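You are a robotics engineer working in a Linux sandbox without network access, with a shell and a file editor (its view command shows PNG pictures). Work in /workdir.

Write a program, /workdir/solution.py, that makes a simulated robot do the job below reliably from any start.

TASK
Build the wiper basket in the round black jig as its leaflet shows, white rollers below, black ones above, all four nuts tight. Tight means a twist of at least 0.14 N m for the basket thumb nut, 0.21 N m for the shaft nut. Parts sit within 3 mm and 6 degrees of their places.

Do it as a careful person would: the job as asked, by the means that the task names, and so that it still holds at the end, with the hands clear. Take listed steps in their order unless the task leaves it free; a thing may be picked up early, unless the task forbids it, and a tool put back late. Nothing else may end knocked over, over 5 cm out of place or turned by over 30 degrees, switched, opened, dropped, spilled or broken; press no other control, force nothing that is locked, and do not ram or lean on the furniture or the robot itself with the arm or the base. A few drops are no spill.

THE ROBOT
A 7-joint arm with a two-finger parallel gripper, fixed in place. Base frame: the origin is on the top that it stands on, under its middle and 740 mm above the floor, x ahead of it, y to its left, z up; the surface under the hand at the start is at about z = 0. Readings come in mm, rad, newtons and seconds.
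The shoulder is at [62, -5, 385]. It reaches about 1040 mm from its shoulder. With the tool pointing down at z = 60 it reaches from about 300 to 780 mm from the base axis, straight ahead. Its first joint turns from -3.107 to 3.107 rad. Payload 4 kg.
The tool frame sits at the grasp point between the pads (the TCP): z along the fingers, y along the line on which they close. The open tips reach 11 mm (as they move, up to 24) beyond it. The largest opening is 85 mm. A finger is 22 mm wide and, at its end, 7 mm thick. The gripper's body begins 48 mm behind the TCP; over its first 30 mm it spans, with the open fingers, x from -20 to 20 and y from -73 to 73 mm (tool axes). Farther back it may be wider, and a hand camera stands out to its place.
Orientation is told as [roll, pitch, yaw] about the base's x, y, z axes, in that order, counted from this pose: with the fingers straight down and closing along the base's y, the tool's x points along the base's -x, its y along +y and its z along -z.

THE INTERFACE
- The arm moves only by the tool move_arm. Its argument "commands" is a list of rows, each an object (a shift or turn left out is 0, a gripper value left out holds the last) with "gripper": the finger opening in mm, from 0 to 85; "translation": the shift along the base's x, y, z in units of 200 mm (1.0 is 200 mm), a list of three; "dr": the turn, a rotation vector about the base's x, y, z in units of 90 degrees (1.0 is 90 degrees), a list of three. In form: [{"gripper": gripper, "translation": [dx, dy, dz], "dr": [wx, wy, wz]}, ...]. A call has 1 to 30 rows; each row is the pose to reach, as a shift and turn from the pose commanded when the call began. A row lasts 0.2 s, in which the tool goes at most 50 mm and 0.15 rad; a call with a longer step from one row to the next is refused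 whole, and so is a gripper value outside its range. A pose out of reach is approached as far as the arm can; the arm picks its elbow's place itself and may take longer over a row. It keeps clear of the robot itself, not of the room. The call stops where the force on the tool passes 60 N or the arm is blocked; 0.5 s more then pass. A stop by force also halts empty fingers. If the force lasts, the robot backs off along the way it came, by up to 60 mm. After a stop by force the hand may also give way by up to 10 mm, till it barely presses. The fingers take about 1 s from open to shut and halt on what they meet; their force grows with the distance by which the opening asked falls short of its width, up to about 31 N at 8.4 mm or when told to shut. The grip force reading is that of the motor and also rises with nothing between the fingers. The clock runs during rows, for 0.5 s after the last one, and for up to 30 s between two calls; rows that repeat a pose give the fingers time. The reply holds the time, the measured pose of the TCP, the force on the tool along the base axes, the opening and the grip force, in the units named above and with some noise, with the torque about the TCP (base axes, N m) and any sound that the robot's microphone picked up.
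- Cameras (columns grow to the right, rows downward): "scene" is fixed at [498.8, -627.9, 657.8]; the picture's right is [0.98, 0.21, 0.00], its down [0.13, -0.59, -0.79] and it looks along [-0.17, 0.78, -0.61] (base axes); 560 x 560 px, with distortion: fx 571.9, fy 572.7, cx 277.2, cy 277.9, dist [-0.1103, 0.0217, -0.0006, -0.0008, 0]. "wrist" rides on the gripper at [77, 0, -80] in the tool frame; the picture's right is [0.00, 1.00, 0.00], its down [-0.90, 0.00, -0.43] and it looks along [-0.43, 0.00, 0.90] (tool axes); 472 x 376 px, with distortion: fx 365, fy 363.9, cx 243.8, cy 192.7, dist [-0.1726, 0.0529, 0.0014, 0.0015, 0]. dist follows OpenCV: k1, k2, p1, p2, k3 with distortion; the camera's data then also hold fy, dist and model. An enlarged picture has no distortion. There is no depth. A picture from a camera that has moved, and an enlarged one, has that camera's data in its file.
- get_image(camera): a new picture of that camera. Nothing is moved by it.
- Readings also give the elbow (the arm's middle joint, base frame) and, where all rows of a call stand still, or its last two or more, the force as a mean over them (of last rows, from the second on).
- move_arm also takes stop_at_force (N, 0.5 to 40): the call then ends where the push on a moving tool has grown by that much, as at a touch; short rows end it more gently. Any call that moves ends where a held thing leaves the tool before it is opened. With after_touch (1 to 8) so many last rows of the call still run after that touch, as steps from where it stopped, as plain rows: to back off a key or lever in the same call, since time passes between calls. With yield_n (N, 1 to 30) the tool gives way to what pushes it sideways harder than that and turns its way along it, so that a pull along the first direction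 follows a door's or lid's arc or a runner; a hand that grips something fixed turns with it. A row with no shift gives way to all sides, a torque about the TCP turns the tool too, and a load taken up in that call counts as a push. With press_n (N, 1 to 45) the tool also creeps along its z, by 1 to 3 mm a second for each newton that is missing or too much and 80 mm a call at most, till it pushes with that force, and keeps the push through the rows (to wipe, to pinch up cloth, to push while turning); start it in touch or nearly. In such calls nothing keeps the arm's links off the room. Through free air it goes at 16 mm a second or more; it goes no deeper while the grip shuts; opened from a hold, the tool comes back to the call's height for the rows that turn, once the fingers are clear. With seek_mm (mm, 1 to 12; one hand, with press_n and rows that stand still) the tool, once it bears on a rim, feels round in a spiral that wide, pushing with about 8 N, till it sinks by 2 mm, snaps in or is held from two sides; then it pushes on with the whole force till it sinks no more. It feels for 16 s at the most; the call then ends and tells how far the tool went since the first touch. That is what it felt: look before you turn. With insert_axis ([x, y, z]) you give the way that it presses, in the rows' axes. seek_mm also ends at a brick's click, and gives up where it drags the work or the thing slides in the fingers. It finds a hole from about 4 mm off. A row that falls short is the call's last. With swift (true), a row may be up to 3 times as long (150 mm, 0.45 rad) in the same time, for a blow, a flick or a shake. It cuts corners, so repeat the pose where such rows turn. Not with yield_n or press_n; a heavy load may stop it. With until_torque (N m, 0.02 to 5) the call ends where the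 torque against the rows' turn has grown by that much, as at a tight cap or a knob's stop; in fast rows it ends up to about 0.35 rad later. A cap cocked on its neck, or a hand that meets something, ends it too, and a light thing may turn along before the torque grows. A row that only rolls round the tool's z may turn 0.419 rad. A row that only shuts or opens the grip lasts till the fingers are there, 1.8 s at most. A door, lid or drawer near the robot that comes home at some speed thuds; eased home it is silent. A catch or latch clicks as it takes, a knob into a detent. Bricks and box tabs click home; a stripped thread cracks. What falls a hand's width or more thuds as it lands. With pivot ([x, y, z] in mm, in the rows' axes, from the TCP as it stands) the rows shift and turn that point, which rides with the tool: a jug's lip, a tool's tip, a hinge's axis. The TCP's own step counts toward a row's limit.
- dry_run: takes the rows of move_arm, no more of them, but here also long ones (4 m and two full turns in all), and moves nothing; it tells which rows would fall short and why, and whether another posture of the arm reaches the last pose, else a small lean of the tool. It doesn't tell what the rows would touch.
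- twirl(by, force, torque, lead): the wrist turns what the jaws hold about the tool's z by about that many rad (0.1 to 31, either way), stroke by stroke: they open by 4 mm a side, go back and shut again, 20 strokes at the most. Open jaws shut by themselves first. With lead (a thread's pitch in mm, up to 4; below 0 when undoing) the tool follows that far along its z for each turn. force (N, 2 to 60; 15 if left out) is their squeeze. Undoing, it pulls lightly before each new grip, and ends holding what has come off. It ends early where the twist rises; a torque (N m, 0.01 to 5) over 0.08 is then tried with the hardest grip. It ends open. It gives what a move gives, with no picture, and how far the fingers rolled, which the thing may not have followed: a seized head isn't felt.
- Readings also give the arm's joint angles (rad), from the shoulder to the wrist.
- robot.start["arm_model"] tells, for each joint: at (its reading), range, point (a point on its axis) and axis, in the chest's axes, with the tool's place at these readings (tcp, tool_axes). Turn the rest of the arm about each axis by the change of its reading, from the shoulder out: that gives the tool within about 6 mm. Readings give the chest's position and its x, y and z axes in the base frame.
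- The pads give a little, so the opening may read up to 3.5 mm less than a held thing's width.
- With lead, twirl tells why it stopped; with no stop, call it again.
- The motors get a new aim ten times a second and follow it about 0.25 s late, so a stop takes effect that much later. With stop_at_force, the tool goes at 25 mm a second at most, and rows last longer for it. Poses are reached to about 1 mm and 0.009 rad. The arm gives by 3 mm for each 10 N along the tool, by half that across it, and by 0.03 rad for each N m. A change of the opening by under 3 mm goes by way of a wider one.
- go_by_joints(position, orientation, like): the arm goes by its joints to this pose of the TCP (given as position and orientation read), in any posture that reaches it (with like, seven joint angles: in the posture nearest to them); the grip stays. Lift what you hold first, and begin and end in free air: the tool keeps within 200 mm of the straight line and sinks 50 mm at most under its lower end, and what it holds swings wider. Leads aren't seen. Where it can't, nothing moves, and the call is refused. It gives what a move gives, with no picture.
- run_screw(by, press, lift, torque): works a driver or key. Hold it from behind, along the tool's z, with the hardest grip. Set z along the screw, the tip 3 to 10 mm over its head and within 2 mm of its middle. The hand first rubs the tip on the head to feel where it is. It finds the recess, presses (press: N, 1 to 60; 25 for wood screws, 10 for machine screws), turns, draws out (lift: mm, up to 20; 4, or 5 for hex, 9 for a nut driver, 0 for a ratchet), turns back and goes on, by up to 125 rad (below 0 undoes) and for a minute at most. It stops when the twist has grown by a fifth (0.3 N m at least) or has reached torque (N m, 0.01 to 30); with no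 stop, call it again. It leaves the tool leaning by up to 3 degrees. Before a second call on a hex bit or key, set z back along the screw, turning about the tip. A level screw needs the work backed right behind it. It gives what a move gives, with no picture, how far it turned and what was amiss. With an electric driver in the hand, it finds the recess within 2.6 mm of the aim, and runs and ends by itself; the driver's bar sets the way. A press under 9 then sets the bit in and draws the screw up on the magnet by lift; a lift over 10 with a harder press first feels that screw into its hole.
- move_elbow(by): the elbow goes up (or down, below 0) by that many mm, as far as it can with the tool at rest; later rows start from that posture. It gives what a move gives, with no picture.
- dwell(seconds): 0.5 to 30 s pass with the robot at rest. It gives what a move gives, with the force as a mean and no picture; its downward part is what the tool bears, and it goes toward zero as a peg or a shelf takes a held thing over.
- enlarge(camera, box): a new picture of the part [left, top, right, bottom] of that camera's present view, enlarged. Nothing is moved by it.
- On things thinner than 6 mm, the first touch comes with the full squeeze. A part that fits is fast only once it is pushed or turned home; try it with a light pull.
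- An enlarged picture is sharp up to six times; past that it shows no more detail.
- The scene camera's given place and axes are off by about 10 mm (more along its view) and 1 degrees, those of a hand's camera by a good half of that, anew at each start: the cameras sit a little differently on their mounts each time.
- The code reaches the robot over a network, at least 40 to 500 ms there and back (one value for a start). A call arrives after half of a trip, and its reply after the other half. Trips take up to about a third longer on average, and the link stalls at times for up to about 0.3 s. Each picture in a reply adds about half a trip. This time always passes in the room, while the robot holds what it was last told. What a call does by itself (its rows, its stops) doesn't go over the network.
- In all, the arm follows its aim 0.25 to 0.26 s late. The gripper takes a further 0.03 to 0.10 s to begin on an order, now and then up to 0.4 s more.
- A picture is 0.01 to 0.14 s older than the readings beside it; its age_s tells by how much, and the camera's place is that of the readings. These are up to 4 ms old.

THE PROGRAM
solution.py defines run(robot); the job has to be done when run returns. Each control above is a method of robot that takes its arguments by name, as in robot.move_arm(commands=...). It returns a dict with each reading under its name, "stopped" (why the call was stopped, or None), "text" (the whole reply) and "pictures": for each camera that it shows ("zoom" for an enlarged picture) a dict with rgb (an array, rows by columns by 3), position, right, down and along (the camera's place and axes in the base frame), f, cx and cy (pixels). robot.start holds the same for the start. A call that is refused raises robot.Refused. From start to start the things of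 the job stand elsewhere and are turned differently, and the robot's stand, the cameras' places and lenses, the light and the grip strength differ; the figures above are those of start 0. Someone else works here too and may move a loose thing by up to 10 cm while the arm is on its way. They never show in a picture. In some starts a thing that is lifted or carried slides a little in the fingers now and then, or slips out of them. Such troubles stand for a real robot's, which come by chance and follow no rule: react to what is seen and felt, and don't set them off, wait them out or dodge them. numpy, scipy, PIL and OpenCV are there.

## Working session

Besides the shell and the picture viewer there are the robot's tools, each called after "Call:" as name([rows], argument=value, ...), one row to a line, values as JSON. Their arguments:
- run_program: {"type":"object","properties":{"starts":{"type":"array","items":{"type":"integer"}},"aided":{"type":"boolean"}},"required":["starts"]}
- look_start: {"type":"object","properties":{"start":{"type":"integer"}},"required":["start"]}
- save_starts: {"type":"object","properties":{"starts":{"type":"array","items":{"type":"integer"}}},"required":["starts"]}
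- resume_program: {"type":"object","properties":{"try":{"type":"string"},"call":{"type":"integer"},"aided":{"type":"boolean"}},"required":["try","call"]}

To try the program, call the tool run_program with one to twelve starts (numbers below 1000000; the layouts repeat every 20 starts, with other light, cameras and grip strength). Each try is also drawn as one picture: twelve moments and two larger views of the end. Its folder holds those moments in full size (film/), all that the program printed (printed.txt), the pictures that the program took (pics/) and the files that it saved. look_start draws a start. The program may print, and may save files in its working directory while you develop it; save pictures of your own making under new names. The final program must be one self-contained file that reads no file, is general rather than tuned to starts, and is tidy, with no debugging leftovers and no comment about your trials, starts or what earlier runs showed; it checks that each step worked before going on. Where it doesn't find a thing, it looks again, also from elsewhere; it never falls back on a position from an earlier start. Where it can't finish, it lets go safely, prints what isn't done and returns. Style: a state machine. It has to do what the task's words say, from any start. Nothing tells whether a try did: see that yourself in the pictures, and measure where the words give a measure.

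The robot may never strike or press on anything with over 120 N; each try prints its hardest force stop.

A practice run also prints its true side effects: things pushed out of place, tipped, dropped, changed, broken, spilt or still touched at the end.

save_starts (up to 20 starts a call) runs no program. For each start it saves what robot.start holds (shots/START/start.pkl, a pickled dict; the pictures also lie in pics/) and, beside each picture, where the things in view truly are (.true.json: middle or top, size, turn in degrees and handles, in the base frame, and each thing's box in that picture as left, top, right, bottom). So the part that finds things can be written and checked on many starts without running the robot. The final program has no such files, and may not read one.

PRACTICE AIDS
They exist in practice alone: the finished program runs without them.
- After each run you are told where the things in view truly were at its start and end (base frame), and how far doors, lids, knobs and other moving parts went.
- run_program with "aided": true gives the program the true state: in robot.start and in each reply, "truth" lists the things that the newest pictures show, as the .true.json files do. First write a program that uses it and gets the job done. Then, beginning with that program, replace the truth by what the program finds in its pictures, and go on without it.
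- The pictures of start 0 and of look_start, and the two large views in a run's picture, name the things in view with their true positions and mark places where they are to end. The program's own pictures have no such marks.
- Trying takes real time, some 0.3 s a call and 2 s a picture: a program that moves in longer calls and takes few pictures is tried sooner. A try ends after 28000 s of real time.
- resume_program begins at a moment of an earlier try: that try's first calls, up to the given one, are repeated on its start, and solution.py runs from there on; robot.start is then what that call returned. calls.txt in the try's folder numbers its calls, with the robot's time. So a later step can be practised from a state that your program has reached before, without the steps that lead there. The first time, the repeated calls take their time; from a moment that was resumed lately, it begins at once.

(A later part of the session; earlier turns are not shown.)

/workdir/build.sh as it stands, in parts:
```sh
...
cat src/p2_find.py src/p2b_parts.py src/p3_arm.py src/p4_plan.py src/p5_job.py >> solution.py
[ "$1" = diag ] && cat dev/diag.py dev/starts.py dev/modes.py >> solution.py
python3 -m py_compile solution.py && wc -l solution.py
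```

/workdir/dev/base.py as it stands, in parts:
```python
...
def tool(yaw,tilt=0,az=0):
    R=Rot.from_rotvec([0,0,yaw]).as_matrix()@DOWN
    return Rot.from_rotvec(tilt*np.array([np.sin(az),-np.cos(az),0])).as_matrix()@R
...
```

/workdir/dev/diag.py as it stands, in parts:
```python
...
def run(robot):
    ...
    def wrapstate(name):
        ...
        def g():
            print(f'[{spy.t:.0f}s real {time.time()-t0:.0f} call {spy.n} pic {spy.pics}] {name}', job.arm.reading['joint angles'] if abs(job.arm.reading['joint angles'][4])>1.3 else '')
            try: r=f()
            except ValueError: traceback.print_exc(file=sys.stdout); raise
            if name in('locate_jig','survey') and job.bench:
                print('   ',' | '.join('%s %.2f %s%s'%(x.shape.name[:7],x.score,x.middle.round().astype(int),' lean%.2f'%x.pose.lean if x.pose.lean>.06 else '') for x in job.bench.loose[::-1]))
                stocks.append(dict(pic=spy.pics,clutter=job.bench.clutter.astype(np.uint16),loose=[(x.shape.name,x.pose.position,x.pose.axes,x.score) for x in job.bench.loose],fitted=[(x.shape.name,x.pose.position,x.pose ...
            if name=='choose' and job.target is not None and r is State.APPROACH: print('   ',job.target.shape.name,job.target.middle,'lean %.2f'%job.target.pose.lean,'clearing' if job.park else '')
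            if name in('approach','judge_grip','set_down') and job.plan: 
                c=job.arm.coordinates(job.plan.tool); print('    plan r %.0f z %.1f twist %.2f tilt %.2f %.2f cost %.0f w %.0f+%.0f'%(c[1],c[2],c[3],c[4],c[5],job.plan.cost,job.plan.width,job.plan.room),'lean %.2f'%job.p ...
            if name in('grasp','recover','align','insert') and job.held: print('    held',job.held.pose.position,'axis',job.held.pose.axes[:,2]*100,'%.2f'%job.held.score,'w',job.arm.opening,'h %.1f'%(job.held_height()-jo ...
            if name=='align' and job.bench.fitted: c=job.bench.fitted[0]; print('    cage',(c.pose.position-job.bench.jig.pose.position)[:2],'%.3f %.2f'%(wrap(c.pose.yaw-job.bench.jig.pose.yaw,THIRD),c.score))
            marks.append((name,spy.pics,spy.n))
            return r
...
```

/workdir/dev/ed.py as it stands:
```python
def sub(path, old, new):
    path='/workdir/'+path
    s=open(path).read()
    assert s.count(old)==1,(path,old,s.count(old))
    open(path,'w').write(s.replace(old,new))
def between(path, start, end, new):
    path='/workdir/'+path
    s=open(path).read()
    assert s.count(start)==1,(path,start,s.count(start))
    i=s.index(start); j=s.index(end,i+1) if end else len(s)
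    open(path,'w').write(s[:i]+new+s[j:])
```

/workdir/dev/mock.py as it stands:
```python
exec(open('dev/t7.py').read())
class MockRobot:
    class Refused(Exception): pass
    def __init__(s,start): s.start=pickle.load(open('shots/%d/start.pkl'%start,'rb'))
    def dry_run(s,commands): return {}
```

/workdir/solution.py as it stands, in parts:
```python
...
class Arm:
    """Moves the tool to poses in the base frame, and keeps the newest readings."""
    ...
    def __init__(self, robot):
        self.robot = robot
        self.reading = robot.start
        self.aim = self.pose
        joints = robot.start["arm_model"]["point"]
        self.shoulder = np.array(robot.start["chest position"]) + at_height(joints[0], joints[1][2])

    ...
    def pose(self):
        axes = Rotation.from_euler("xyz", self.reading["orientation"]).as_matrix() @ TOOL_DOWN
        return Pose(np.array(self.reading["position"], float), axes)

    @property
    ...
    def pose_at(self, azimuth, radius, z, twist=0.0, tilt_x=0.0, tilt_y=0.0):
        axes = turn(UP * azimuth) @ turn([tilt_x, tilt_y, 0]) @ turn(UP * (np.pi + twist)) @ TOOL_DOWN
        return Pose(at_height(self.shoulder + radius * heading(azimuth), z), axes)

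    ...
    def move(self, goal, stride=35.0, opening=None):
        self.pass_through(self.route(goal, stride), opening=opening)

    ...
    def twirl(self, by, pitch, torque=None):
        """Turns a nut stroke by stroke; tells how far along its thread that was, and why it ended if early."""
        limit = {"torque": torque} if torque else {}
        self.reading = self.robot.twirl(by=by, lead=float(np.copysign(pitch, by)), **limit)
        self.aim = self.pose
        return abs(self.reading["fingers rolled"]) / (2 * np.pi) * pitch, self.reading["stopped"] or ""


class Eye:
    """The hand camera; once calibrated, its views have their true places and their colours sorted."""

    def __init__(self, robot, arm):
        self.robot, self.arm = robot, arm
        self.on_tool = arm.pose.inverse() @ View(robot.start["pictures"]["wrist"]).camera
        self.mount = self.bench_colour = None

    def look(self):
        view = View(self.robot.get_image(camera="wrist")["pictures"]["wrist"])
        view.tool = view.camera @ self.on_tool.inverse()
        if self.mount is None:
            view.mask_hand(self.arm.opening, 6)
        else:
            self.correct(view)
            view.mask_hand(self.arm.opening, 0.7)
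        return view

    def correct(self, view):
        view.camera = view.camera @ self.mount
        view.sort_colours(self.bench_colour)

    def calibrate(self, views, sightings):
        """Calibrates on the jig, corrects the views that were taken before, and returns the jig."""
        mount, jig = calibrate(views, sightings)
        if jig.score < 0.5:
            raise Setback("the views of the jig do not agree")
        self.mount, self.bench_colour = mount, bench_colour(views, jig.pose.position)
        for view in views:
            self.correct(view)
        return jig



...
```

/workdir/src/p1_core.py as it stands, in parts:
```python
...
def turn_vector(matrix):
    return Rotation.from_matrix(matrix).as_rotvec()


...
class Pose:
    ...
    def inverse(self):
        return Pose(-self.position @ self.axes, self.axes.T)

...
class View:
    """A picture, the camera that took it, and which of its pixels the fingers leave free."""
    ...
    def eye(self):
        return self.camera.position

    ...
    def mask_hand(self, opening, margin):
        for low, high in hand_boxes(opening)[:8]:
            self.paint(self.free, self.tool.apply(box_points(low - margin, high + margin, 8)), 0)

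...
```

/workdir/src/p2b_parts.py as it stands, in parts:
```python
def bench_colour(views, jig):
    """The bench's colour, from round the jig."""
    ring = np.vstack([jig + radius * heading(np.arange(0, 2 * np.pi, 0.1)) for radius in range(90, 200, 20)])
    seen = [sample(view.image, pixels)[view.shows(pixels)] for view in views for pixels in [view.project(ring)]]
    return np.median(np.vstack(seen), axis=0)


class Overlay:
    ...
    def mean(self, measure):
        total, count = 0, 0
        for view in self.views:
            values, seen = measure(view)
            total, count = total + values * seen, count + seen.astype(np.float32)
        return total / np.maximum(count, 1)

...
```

```bash
cd /workdir && cat src/p1_core.py > solution.py && cat src/p2_find.py src/p2b_parts.py src/p3_arm.py >> solution.py && cat >> solution.py <<'EOF'

def run(robot):
    np.set_printoptions(precision=2,suppress=True,linewidth=200)
    arm=Arm(robot); eye=Eye(robot,arm)
    print('on_tool',eye.on_tool.position,turn_vector(eye.on_tool.axes)*1000)
    for az,r,z,tw in ((0,480,330,0),(0,480,330,0),(0.4,400,200,0),(0.4,400,200,1.5),(0.4,400,200,-1.5),(0.4,600,200,0),(0.8,300,200,0)):
        arm.move(arm.pose_at(az,r,z,tw)); before=arm.pose
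        for k in range(2):
            rep=robot.get_image(camera='wrist'); v=View(rep['pictures']['wrist'])
            rel=arm.pose.inverse()@v.camera; t=v.camera@Pose(np.array([77,0,-80.]),eye.on_tool.axes).inverse()
            print((az,r,z,tw),'rel',rel.position,turn_vector(rel.axes@eye.on_tool.axes.T)*1000,'nominal tool-reading',t.position-arm.pose.position,'reading moved',arm.pose.position-before.position)
            arm.reading=robot.dwell(seconds=1)
EOF
python3 - <<'EOF'
exec(open('/workdir/dev/mock.py').read())
for k in list(range(20))+[20,40,60,80,100,120]:
    r=MockRobot(k); e=Eye(r,Arm(r)); print(k,e.on_tool.position,turn_vector(e.on_tool.axes)*1000)
EOF
```

```text
0 [ 76.5  -0.4 -80.6] [-346.798 -348.41  1542.483]
1 [ 76.7  -0.3 -80.5] [-348.697 -347.968 1542.277]
2 [ 76.6   0.4 -80.6] [-348.583 -351.191 1542.33 ]
3 [ 76.8   0.6 -80.5] [-348.386 -347.254 1542.618]
4 [ 76.4   0.  -80.3] [-349.358 -349.452 1543.303]
5 [ 76.9  -0.5 -80.5] [-348.471 -347.724 1541.75 ]
6 [ 76.6  -0.2 -80.3] [-350.07  -348.706 1544.436]
7 [ 76.42   -0.1   -80.276] [-348.621 -349.041 1542.612]
8 [ 76.5   0.1 -80.6] [-348.282 -349.182 1540.298]
9 [ 76.2  -0.4 -80.6] [-350.405 -348.217 1542.83 ]
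10 [ 77.199   0.354 -80.6  ] [-349.31  -349.932 1544.138]
11 [ 76.6   0.2 -80.6] [-350.67  -350.688 1542.667]
12 [ 77.419   0.    -80.677] [-347.293 -347.943 1540.835]
13 [ 77.2  -0.4 -80.2] [-350.485 -349.678 1542.715]
14 [ 76.701  -0.547 -80.4  ] [-348.879 -348.617 1542.109]
15 [ 77.4  -0.1 -80.4] [-350.939 -347.868 1541.795]
16 [ 77.3  -0.5 -80.4] [-348.928 -347.702 1541.128]
17 [ 77.439   0.155 -80.655] [-347.858 -348.89  1545.849]
18 [ 76.7   0.1 -80. ] [-350.081 -349.043 1542.91 ]
19 [ 76.5   0.4 -80.6] [-350.477 -349.422 1539.978]
20 [ 76.7  -0.4 -80.7] [-348.603 -347.145 1542.242]
40 [ 76.539  -0.153 -80.353] [-348.66  -347.884 1543.013]
60 [ 77.   -0.5 -80.6] [-350.935 -349.15  1543.385]
80 [ 76.9  -0.5 -80.6] [-348.312 -348.543 1542.777]
100 [ 76.9   0.7 -80.5] [-349.223 -349.223 1543.174]
120 [ 76.5   0.1 -80.5] [-349.671 -348.118 1543.682]
```

Call:
run_program(starts=[9,12], aided=true)

```text
start 9: the program ran to its end; ended at 60 s after 37 calls; force stops 0; side effects: none; picture: runs/023_start9/film.png
truly, at the start (base frame, mm): rod cage middle [754.0, 285.0, 77.0], turned -150.0 degrees; steel spider middle [585.0, 428.0, 9.0], turned -64.0 degrees; steel spider middle [454.0, 354.0, 9.0], turned 147.0 degrees; white wiper roller middle [293.0, -2.0, 25.0], turned 146.0 degrees; white wiper roller middle [299.0, -121.0, 25.0], turned -49.0 degrees; white wiper roller middle [545.0, 233.0, 25.0], turned -35.0 degrees; black wiper roller middle [487.0, 204.0, 33.0], turned 148.0 degrees; black wiper roller middle [227.0, 209.0, 25.0], turned -36.0 degrees; black wiper roller middle [470.0, 111.0, 34.0], turned -130.0 degrees; spacer tube middle [287.0, 229.0, 19.0], turned 147.0 degrees; spreader dish middle [580.0, 51.0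, 7.0], turned -135.0 degrees; basket thumb nut middle [317.0, 70.0, 8.0], turned 104.0 degrees; basket thumb nut middle [571.0, 193.0, 8.0], turned 101.0 degrees; basket thumb nut middle [351.0, 246.0, 8.0], turned -118.0 degrees; shaft nut middle [398.0, 49.0, 13.0], turned 55.0 degrees; lint-free wipe carton middle [491.0, -350.0, 40.0], turned -141.0 degrees
truly, at the end (base frame, mm): rod cage middle [754.0, 285.0, 77.0], turned -150.0 degrees; steel spider middle [585.0, 428.0, 9.0], turned -64.0 degrees; steel spider middle [454.0, 354.0, 9.0], turned 147.0 degrees; white wiper roller middle [293.0, -2.0, 25.0], turned 146.0 degrees; white wiper roller middle [299.0, -121.0, 25.0], turned -49.0 degrees; white wiper roller middle [545.0, 233.0, 25.0], turned -35.0 degrees; black wiper roller middle [487.0, 204.0, 33.0], turned 148.0 degrees; black wiper roller middle [227.0, 209.0, 25.0], turned -36.0 degrees; black wiper roller middle [470.0, 111.0, 34.0], turned -130.0 degrees; spacer tube middle [287.0, 229.0, 19.0], turned 147.0 degrees; spreader dish middle [580.0, 51.0, 7.0], turned -135.0 degrees; basket thumb nut middle [317.0, 70.0, 8.0], turned 104.0 degrees; basket thumb nut middle [571.0, 193.0, 8.0], turned 101.0 degrees; basket thumb nut middle [351.0, 246.0, 8.0], turned -118.0 degrees; shaft nut middle [398.0, 49.0, 13.0], turned 55.0 degrees; roller peg stand middle [400.0, -67.0, 11.0], turned -135.0 degrees
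on_tool [ 76.2  -0.4 -80.6] [-350.4  -348.22 1542.83]
(0, 480, 330, 0) rel [ 77.5   -0.17 -80.7 ] [ 2.53  1.14 -0.05] nominal tool-reading [0.59 0.37 0.61] reading moved [0. 0. 0.]
(0, 480, 330, 0) rel [ 77.6   -0.16 -80.5 ] [2.3  1.56 0.61] nominal tool-reading [0.73 0.39 0.38] reading moved [ 0.  -0.2  0.1]
(0, 480, 330, 0) rel [ 77.6   -0.16 -80.5 ] [2.3  1.56 0.61] nominal tool-reading [0.73 0.39 0.38] reading moved [0. 0. 0.]
(0, 480, 330, 0) rel [ 77.6   -0.16 -80.5 ] [2.32 1.56 0.57] nominal tool-reading [0.73 0.39 0.38] reading moved [0. 0. 0.]
(0.4, 400, 200, 0) rel [ 77.49   0.37 -80.71] [2.01 2.46 0.2 ] nominal tool-reading [0.71 0.09 0.52] reading moved [0. 0. 0.]
(0.4, 400, 200, 0) rel [ 77.35   0.2  -80.51] [2.   2.41 0.36] nominal tool-reading [0.5  0.2  0.32] reading moved [ 0.3 -0.2  0.2]
(0.4, 400, 200, 1.5) rel [ 77.07   0.5  -80.45] [1.54 0.7  0.38] nominal tool-reading [0.29 0.23 0.39] reading moved [0. 0. 0.]
(0.4, 400, 200, 1.5) rel [ 77.1    0.41 -80.45] [1.22 0.66 0.63] nominal tool-reading [0.2  0.23 0.4 ] reading moved [0.1 0.1 0.1]
(0.4, 400, 200, -1.5) rel [ 77.09  -0.49 -80.51] [ 2.43 -0.08 -0.92] nominal tool-reading [0.59 0.2  0.52] reading moved [0. 0. 0.]
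(0.4, 400, 200, -1.5) rel [ 77.05  -0.4  -80.51] [ 2.43 -0.08 -0.99] nominal tool-reading [0.48 0.2  0.52] reading moved [0.1 0.  0. ]
(0.4, 600, 200, 0) rel [ 77.23   0.23 -81.04] [2.14 2.79 1.94] nominal tool-reading [0.39 0.27 0.83] reading moved [0. 0. 0.]
(0.4, 600, 200, 0) rel [ 77.49   0.11 -80.49] [2.14 1.05 0.15] nominal tool-reading [0.5  0.29 0.41] reading moved [-0.1  0.   0.5]
(0.8, 300, 200, 0) rel [ 77.55   0.37 -80.61] [ 1.97  0.19 -0.42] nominal tool-reading [0.57 0.23 0.6 ] reading moved [0. 0. 0.]
(0.8, 300, 200, 0) rel [ 77.33   0.23 -80.69] [ 2.01  0.97 -0.21] nominal tool-reading [0.34 0.23 0.62] reading moved [ 0.3  0.  -0.1]

start 12: the program ran to its end; ended at 67 s after 37 calls; force stops 0; side effects: none; picture: runs/023_start12/film.png
truly, at the start (base frame, mm): rod cage middle [718.0, 364.0, 77.0], turned -105.0 degrees; steel spider middle [535.0, 326.0, 9.0], turned -134.0 degrees; steel spider middle [689.0, 156.0, 9.0], turned -121.0 degrees; white wiper roller middle [446.0, 283.0, 12.0], turned 31.0 degrees; white wiper roller middle [503.0, -84.0, 25.0], turned -124.0 degrees; white wiper roller middle [472.0, -2.0, 33.0], turned -96.0 degrees; black wiper roller middle [324.0, 78.0, 25.0], turned 121.0 degrees; black wiper roller middle [496.0, 196.0, 33.0], turned 176.0 degrees; black wiper roller middle [591.0, 120.0, 25.0], turned -111.0 degrees; spacer tube middle [367.0, -189.0, 19.0], turned -120.0 degrees; spreader dish middle [511.0, 89.0, 7.0], turned 118.0 degrees; basket thumb nut middle [617.0, 228.0, 8.0], turned -171.0 degrees; basket thumb nut middle [274.0, 158.0, 8.0], turned 60.0 degrees; basket thumb nut middle [622.0, 51.0, 8.0], turned 107.0 degrees; shaft nut middle [280.0, -13.0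, 13.0], turned 61.0 degrees
truly, at the end (base frame, mm): rod cage middle [718.0, 364.0, 77.0], turned -105.0 degrees; steel spider middle [535.0, 326.0, 9.0], turned -134.0 degrees; steel spider middle [689.0, 156.0, 9.0], turned -121.0 degrees; white wiper roller middle [446.0, 283.0, 12.0], turned 31.0 degrees; white wiper roller middle [503.0, -84.0, 25.0], turned -124.0 degrees; white wiper roller middle [472.0, -2.0, 33.0], turned -96.0 degrees; black wiper roller middle [324.0, 78.0, 25.0], turned 121.0 degrees; black wiper roller middle [496.0, 196.0, 33.0], turned 176.0 degrees; black wiper roller middle [591.0, 120.0, 25.0], turned -111.0 degrees; spacer tube middle [367.0, -189.0, 19.0], turned -120.0 degrees; spreader dish middle [511.0, 89.0, 7.0], turned 118.0 degrees; basket thumb nut middle [617.0, 228.0, 8.0], turned -171.0 degrees; basket thumb nut middle [274.0, 158.0, 8.0], turned 60.0 degrees; basket thumb nut middle [622.0, 51.0, 8.0], turned 107.0 degrees; shaft nut middle [280.0, -13.0, 13.0], turned 61.0 degrees; roller peg stand middle [435.0, -32.0, 11.0], turned -135.0 degrees
on_tool [ 77.42   0.   -80.68] [-347.29 -347.94 1540.84]
(0, 480, 330, 0) rel [ 76.36  -0.57 -80.95] [-3.3  -1.34 -0.87] nominal tool-reading [-0.75  0.25  1.05] reading moved [0. 0. 0.]
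(0, 480, 330, 0) rel [ 76.26  -0.06 -80.95] [-1.2  -1.34  1.15] nominal tool-reading [-0.85  0.06  1.05] reading moved [0.1 0.2 0.1]
(0, 480, 330, 0) rel [ 76.26  -0.06 -80.95] [-1.2  -1.34  1.15] nominal tool-reading [-0.85  0.06  1.05] reading moved [0. 0. 0.]
(0, 480, 330, 0) rel [ 76.26  -0.06 -81.05] [-1.2  -1.34  1.15] nominal tool-reading [-0.85  0.06  1.15] reading moved [ 0.   0.  -0.1]
(0.4, 400, 200, 0) rel [ 76.56  -0.03 -80.8 ] [ 0.49 -1.49  0.53] nominal tool-reading [-0.55 -0.11  0.91] reading moved [0. 0. 0.]
(0.4, 400, 200, 0) rel [ 76.29  -0.31 -80.6 ] [-1.74 -1.58  0.4 ] nominal tool-reading [-0.85 -0.14  0.72] reading moved [ 0.3 -0.1  0.2]
(0.4, 400, 200, 1.5) rel [ 77.33  -0.41 -80.2 ] [-0.68 -2.5   0.09] nominal tool-reading [-0.39 -0.    0.39] reading moved [0. 0. 0.]
(0.4, 400, 200, 1.5) rel [ 77.33  -0.41 -80.3 ] [-0.78 -2.5   0.29] nominal tool-reading [-0.39 -0.    0.49] reading moved [ 0.   0.1 -0.1]
(0.4, 400, 200, -1.5) rel [ 76.98   0.02 -80.67] [-1.53 -0.9  -0.49] nominal tool-reading [-0.21 -0.01  0.74] reading moved [0. 0. 0.]
(0.4, 400, 200, -1.5) rel [ 76.94   0.27 -80.47] [-1.52 -0.88  1.43] nominal tool-reading [-0.31 -0.01  0.54] reading moved [0.1 0.  0.2]
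(0.4, 600, 200, 0) rel [ 76.66  -0.48 -80.63] [-0.54 -0.77  2.02] nominal tool-reading [-0.6   0.39  0.69] reading moved [0. 0. 0.]
(0.4, 600, 200, 0) rel [ 76.8   -0.59 -80.35] [-1.53 -1.74  0.21] nominal tool-reading [-0.5   0.31  0.49] reading moved [-0.1  0.1  0.2]
(0.8, 300, 200, 0) rel [ 76.94   0.09 -80.36] [ 0.27 -3.61  1.55] nominal tool-reading [-0.28 -0.22  0.64] reading moved [0. 0. 0.]
(0.8, 300, 200, 0) rel [ 76.5   -0.36 -80.62] [-1.76 -1.67 -0.55] nominal tool-reading [-0.58 -0.33  0.74] reading moved [ 0.3  0.1 -0.1]
```

```bash
cd /workdir && cat runs/023*/printed.txt | cut -c1-250
```

```text
on_tool [ 77.42   0.   -80.68] [-347.29 -347.94 1540.84]
(0, 480, 330, 0) rel [ 76.36  -0.57 -80.95] [-3.3  -1.34 -0.87] nominal tool-reading [-0.75  0.25  1.05] reading moved [0. 0. 0.]
(0, 480, 330, 0) rel [ 76.26  -0.06 -80.95] [-1.2  -1.34  1.15] nominal tool-reading [-0.85  0.06  1.05] reading moved [0.1 0.2 0.1]
(0, 480, 330, 0) rel [ 76.26  -0.06 -80.95] [-1.2  -1.34  1.15] nominal tool-reading [-0.85  0.06  1.05] reading moved [0. 0. 0.]
(0, 480, 330, 0) rel [ 76.26  -0.06 -81.05] [-1.2  -1.34  1.15] nominal tool-reading [-0.85  0.06  1.15] reading moved [ 0.   0.  -0.1]
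(0.4, 400, 200, 0) rel [ 76.56  -0.03 -80.8 ] [ 0.49 -1.49  0.53] nominal tool-reading [-0.55 -0.11  0.91] reading moved [0. 0. 0.]
(0.4, 400, 200, 0) rel [ 76.29  -0.31 -80.6 ] [-1.74 -1.58  0.4 ] nominal tool-reading [-0.85 -0.14  0.72] reading moved [ 0.3 -0.1  0.2]
(0.4, 400, 200, 1.5) rel [ 77.33  -0.41 -80.2 ] [-0.68 -2.5   0.09] nominal tool-reading [-0.39 -0.    0.39] reading moved [0. 0. 0.]
(0.4, 400, 200, 1.5) rel [ 77.33  -0.41 -80.3 ] [-0.78 -2.5   0.29] nominal tool-reading [-0.39 -0.    0.49] reading moved [ 0.   0.1 -0.1]
(0.4, 400, 200, -1.5) rel [ 76.98   0.02 -80.67] [-1.53 -0.9  -0.49] nominal tool-reading [-0.21 -0.01  0.74] reading moved [0. 0. 0.]
(0.4, 400, 200, -1.5) rel [ 76.94   0.27 -80.47] [-1.52 -0.88  1.43] nominal tool-reading [-0.31 -0.01  0.54] reading moved [0.1 0.  0.2]
(0.4, 600, 200, 0) rel [ 76.66  -0.48 -80.63] [-0.54 -0.77  2.02] nominal tool-reading [-0.6   0.39  0.69] reading moved [0. 0. 0.]
(0.4, 600, 200, 0) rel [ 76.8   -0.59 -80.35] [-1.53 -1.74  0.21] nominal tool-reading [-0.5   0.31  0.49] reading moved [-0.1  0.1  0.2]
(0.8, 300, 200, 0) rel [ 76.94   0.09 -80.36] [ 0.27 -3.61  1.55] nominal tool-reading [-0.28 -0.22  0.64] reading moved [0. 0. 0.]
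(0.8, 300, 200, 0) rel [ 76.5   -0.36 -80.62] [-1.76 -1.67 -0.55] nominal tool-reading [-0.58 -0.33  0.74] reading moved [ 0.3  0.1 -0.1]
on_tool [ 76.2  -0.4 -80.6] [-350.4  -348.22 1542.83]
(0, 480, 330, 0) rel [ 77.5   -0.17 -80.7 ] [ 2.53  1.14 -0.05] nominal tool-reading [0.59 0.37 0.61] reading moved [0. 0. 0.]
(0, 480, 330, 0) rel [ 77.6   -0.16 -80.5 ] [2.3  1.56 0.61] nominal tool-reading [0.73 0.39 0.38] reading moved [ 0.  -0.2  0.1]
(0, 480, 330, 0) rel [ 77.6   -0.16 -80.5 ] [2.3  1.56 0.61] nominal tool-reading [0.73 0.39 0.38] reading moved [0. 0. 0.]
(0, 480, 330, 0) rel [ 77.6   -0.16 -80.5 ] [2.32 1.56 0.57] nominal tool-reading [0.73 0.39 0.38] reading moved [0. 0. 0.]
(0.4, 400, 200, 0) rel [ 77.49   0.37 -80.71] [2.01 2.46 0.2 ] nominal tool-reading [0.71 0.09 0.52] reading moved [0. 0. 0.]
(0.4, 400, 200, 0) rel [ 77.35   0.2  -80.51] [2.   2.41 0.36] nominal tool-reading [0.5  0.2  0.32] reading moved [ 0.3 -0.2  0.2]
(0.4, 400, 200, 1.5) rel [ 77.07   0.5  -80.45] [1.54 0.7  0.38] nominal tool-reading [0.29 0.23 0.39] reading moved [0. 0. 0.]
(0.4, 400, 200, 1.5) rel [ 77.1    0.41 -80.45] [1.22 0.66 0.63] nominal tool-reading [0.2  0.23 0.4 ] reading moved [0.1 0.1 0.1]
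(0.4, 400, 200, -1.5) rel [ 77.09  -0.49 -80.51] [ 2.43 -0.08 -0.92] nominal tool-reading [0.59 0.2  0.52] reading moved [0. 0. 0.]
(0.4, 400, 200, -1.5) rel [ 77.05  -0.4  -80.51] [ 2.43 -0.08 -0.99] nominal tool-reading [0.48 0.2  0.52] reading moved [0.1 0.  0. ]
(0.4, 600, 200, 0) rel [ 77.23   0.23 -81.04] [2.14 2.79 1.94] nominal tool-reading [0.39 0.27 0.83] reading moved [0. 0. 0.]
(0.4, 600, 200, 0) rel [ 77.49   0.11 -80.49] [2.14 1.05 0.15] nominal tool-reading [0.5  0.29 0.41] reading moved [-0.1  0.   0.5]
(0.8, 300, 200, 0) rel [ 77.55   0.37 -80.61] [ 1.97  0.19 -0.42] nominal tool-reading [0.57 0.23 0.6 ] reading moved [0. 0. 0.]
(0.8, 300, 200, 0) rel [ 77.33   0.23 -80.69] [ 2.01  0.97 -0.21] nominal tool-reading [0.34 0.23 0.62] reading moved [ 0.3  0.  -0.1]
```

```bash
cd /workdir && cat > /tmp/e3.py <<'EOF'
exec(open('/workdir/dev/ed.py').read())
sub('src/p3_arm.py','''        self.reading = robot.start
        self.aim = self.pose
''','''        self.reading = robot.start
        self.offset = np.zeros(3)       # of the tool from its reading, as the hand camera's place tells it
        self.aim = self.pose
''')
sub('src/p3_arm.py','''        return Pose(np.array(self.reading["position"], float), axes)
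''','''        return Pose(self.reading["position"] + self.offset, axes)
''')
between('src/p3_arm.py','class Eye:','    def correct(','''class Eye:
    """The hand camera; once calibrated, its views have their true places and their colours sorted."""

    def __init__(self, robot, arm):
        self.robot, self.arm = robot, arm
        self.placings = [(arm.pose, View(robot.start["pictures"]["wrist"]).camera)]
        self.on_tool = self.given_place()
        self.mount = self.bench_colour = None

    def given_place(self):
        """The camera's place on the tool, told apart from an offset in the arm's readings by the turns of the hand."""
        relative = [tool.inverse() @ camera for tool, camera in self.placings]
        terms = np.vstack([np.hstack([np.eye(3), tool.axes.T]) for tool, _ in self.placings] + [0.3 * np.eye(6)[3:]])
        values = np.linalg.lstsq(terms, np.concatenate([pose.position for pose in relative] + [np.zeros(3)]), None)[0]
        return Pose(values[:3], Rotation.from_matrix([pose.axes for pose in relative]).mean().as_matrix())

    def look(self):
        view = View(self.robot.get_image(camera="wrist")["pictures"]["wrist"])
        view.tool = view.camera @ self.on_tool.inverse()
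        if self.mount is None:
            self.placings.append((self.arm.pose, view.camera))
            view.mask_hand(self.arm.opening, 6)
        else:
            self.arm.offset += 0.5 * (view.tool.position - self.arm.pose.position)
            self.correct(view)
            view.mask_hand(self.arm.opening, 0.7)
        return view

''')
sub('src/p3_arm.py','''        self.mount, self.bench_colour = mount, bench_colour(views, jig.pose.position)
''','''        self.on_tool, self.mount, self.bench_colour = self.given_place(), mount, bench_colour(views, jig.pose.position)
''')
sub('dev/diag.py',"            if name=='choose' and job.target","            if name=='locate_jig': print('    on_tool',job.eye.on_tool.position)\n            if name=='align': print('    offset',job.arm.offset)\n            if name=='choose' and job.target")
EOF
python3 /tmp/e3.py; grep -n twirl runs/021_start9/calls.txt | head -4
cat src/p1_core.py > solution.py && cat src/p2_find.py src/p2b_parts.py src/p3_arm.py >> solution.py && cat >> solution.py <<'EOF'

def run(robot):
    def tw(**kw):
        r=robot.twirl(**kw); print(kw,r['time'],r['fingers rolled'],r.get('strokes'),r['stopped'],r['wrist_torque'],r['grip_width'],r['grip_force']); print('    ',[l for l in r['text'].split('\n') if not l.startswith(('joint','chest','elbow','position','orient','time','contact','mean'))])
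        T=robot.get_image(camera='wrist').get('truth') or []
        print('    ',[(t['centre'],t['yaw']) for t in T if t['centre'][2]>130 and 'nut' in t['name'] or 'cage' in t['name']])
    tw(by=31,lead=1.25,torque=0.2)
    tw(by=3,lead=1.25,torque=0.2)
    tw(by=3,lead=1.25,torque=0.26)
    tw(by=3,lead=1.25,torque=0.34)
    tw(by=31,lead=1.25,torque=0.45)
    tw(by=31,lead=1.25,torque=0.7)
    tw(by=-1,lead=-1.25,force=10)
    tw(by=-2,lead=-1.25,force=31)
    tw(by=-2,lead=-1.25,torque=0.4)
EOF
```

```text
322:322 678.6 s twirl
323:323 749.2 s twirl
324:324 797.5 s twirl
357:357 909.0 s twirl
```

```bash
cd /workdir; ls; cat solution.py | head -60; ls runs | tail -8; cat dev/modes.py; cat build.sh
```

```text
__pycache__
build.sh
dev
mont.py
pics
runs
shots
solution.py
src
src_bak_016
src_bak_017
start0
"""Builds the wiper basket in its jig, step by step as the leaflet shows.

Lengths are in mm and angles in rad, in the robot's base frame unless a comment says otherwise.
"""
import heapq
from collections import Counter
from dataclasses import dataclass, field
from enum import Enum, auto
from functools import cache
from itertools import product

import cv2
import numpy as np
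from scipy import ndimage
from scipy.optimize import least_squares
from scipy.spatial.transform import Rotation

UP = np.array([0.0, 0.0, 1.0])
THIRD = 2 * np.pi / 3
LYING = np.pi / 2


# ---------------------------------------------------------------- geometry

def wrap(angle, period=2 * np.pi):
    return (angle + period / 2) % period - period / 2


def heading(angle):
    """Level unit vector(s) that point along the angle."""
    return np.stack([np.cos(angle), np.sin(angle), np.zeros_like(angle)], -1)


def bearing(vector):
    return float(np.arctan2(vector[1], vector[0]))


def turn(rotation_vector):
    return cv2.Rodrigues(np.asarray(rotation_vector, float))[0]


def turn_vector(matrix):
    return Rotation.from_matrix(matrix).as_rotvec()


def at_height(point, z):
    return np.array([point[0], point[1], z], float)


def level_distance(a, b):
    return float(np.hypot(a[0] - b[0], a[1] - b[1]))


@dataclass
class Pose:
    position: np.ndarray
    axes: np.ndarray = field(default_factory=lambda: np.eye(3))

    def __matmul__(self, other):
        return Pose(self.position + self.axes @ other.position, self.axes @ other.axes)
020_start17
020_start6
021_start5
021_start9
022_start12
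022_start9
023_start12
023_start9
DEFAULT=dict(quick=True)
MODES={5:dict(quick=False,audit=True),9:dict(quick=False,audit=True)}
#!/bin/sh
cd /workdir
cat src/p1_core.py > solution.py; printf '\n\n' >> solution.py
cat src/p2_find.py src/p2b_parts.py src/p3_arm.py src/p4_plan.py src/p5_job.py >> solution.py
[ "$1" = diag ] && cat dev/diag.py dev/starts.py dev/modes.py >> solution.py
python3 -m py_compile solution.py && wc -l solution.py
```

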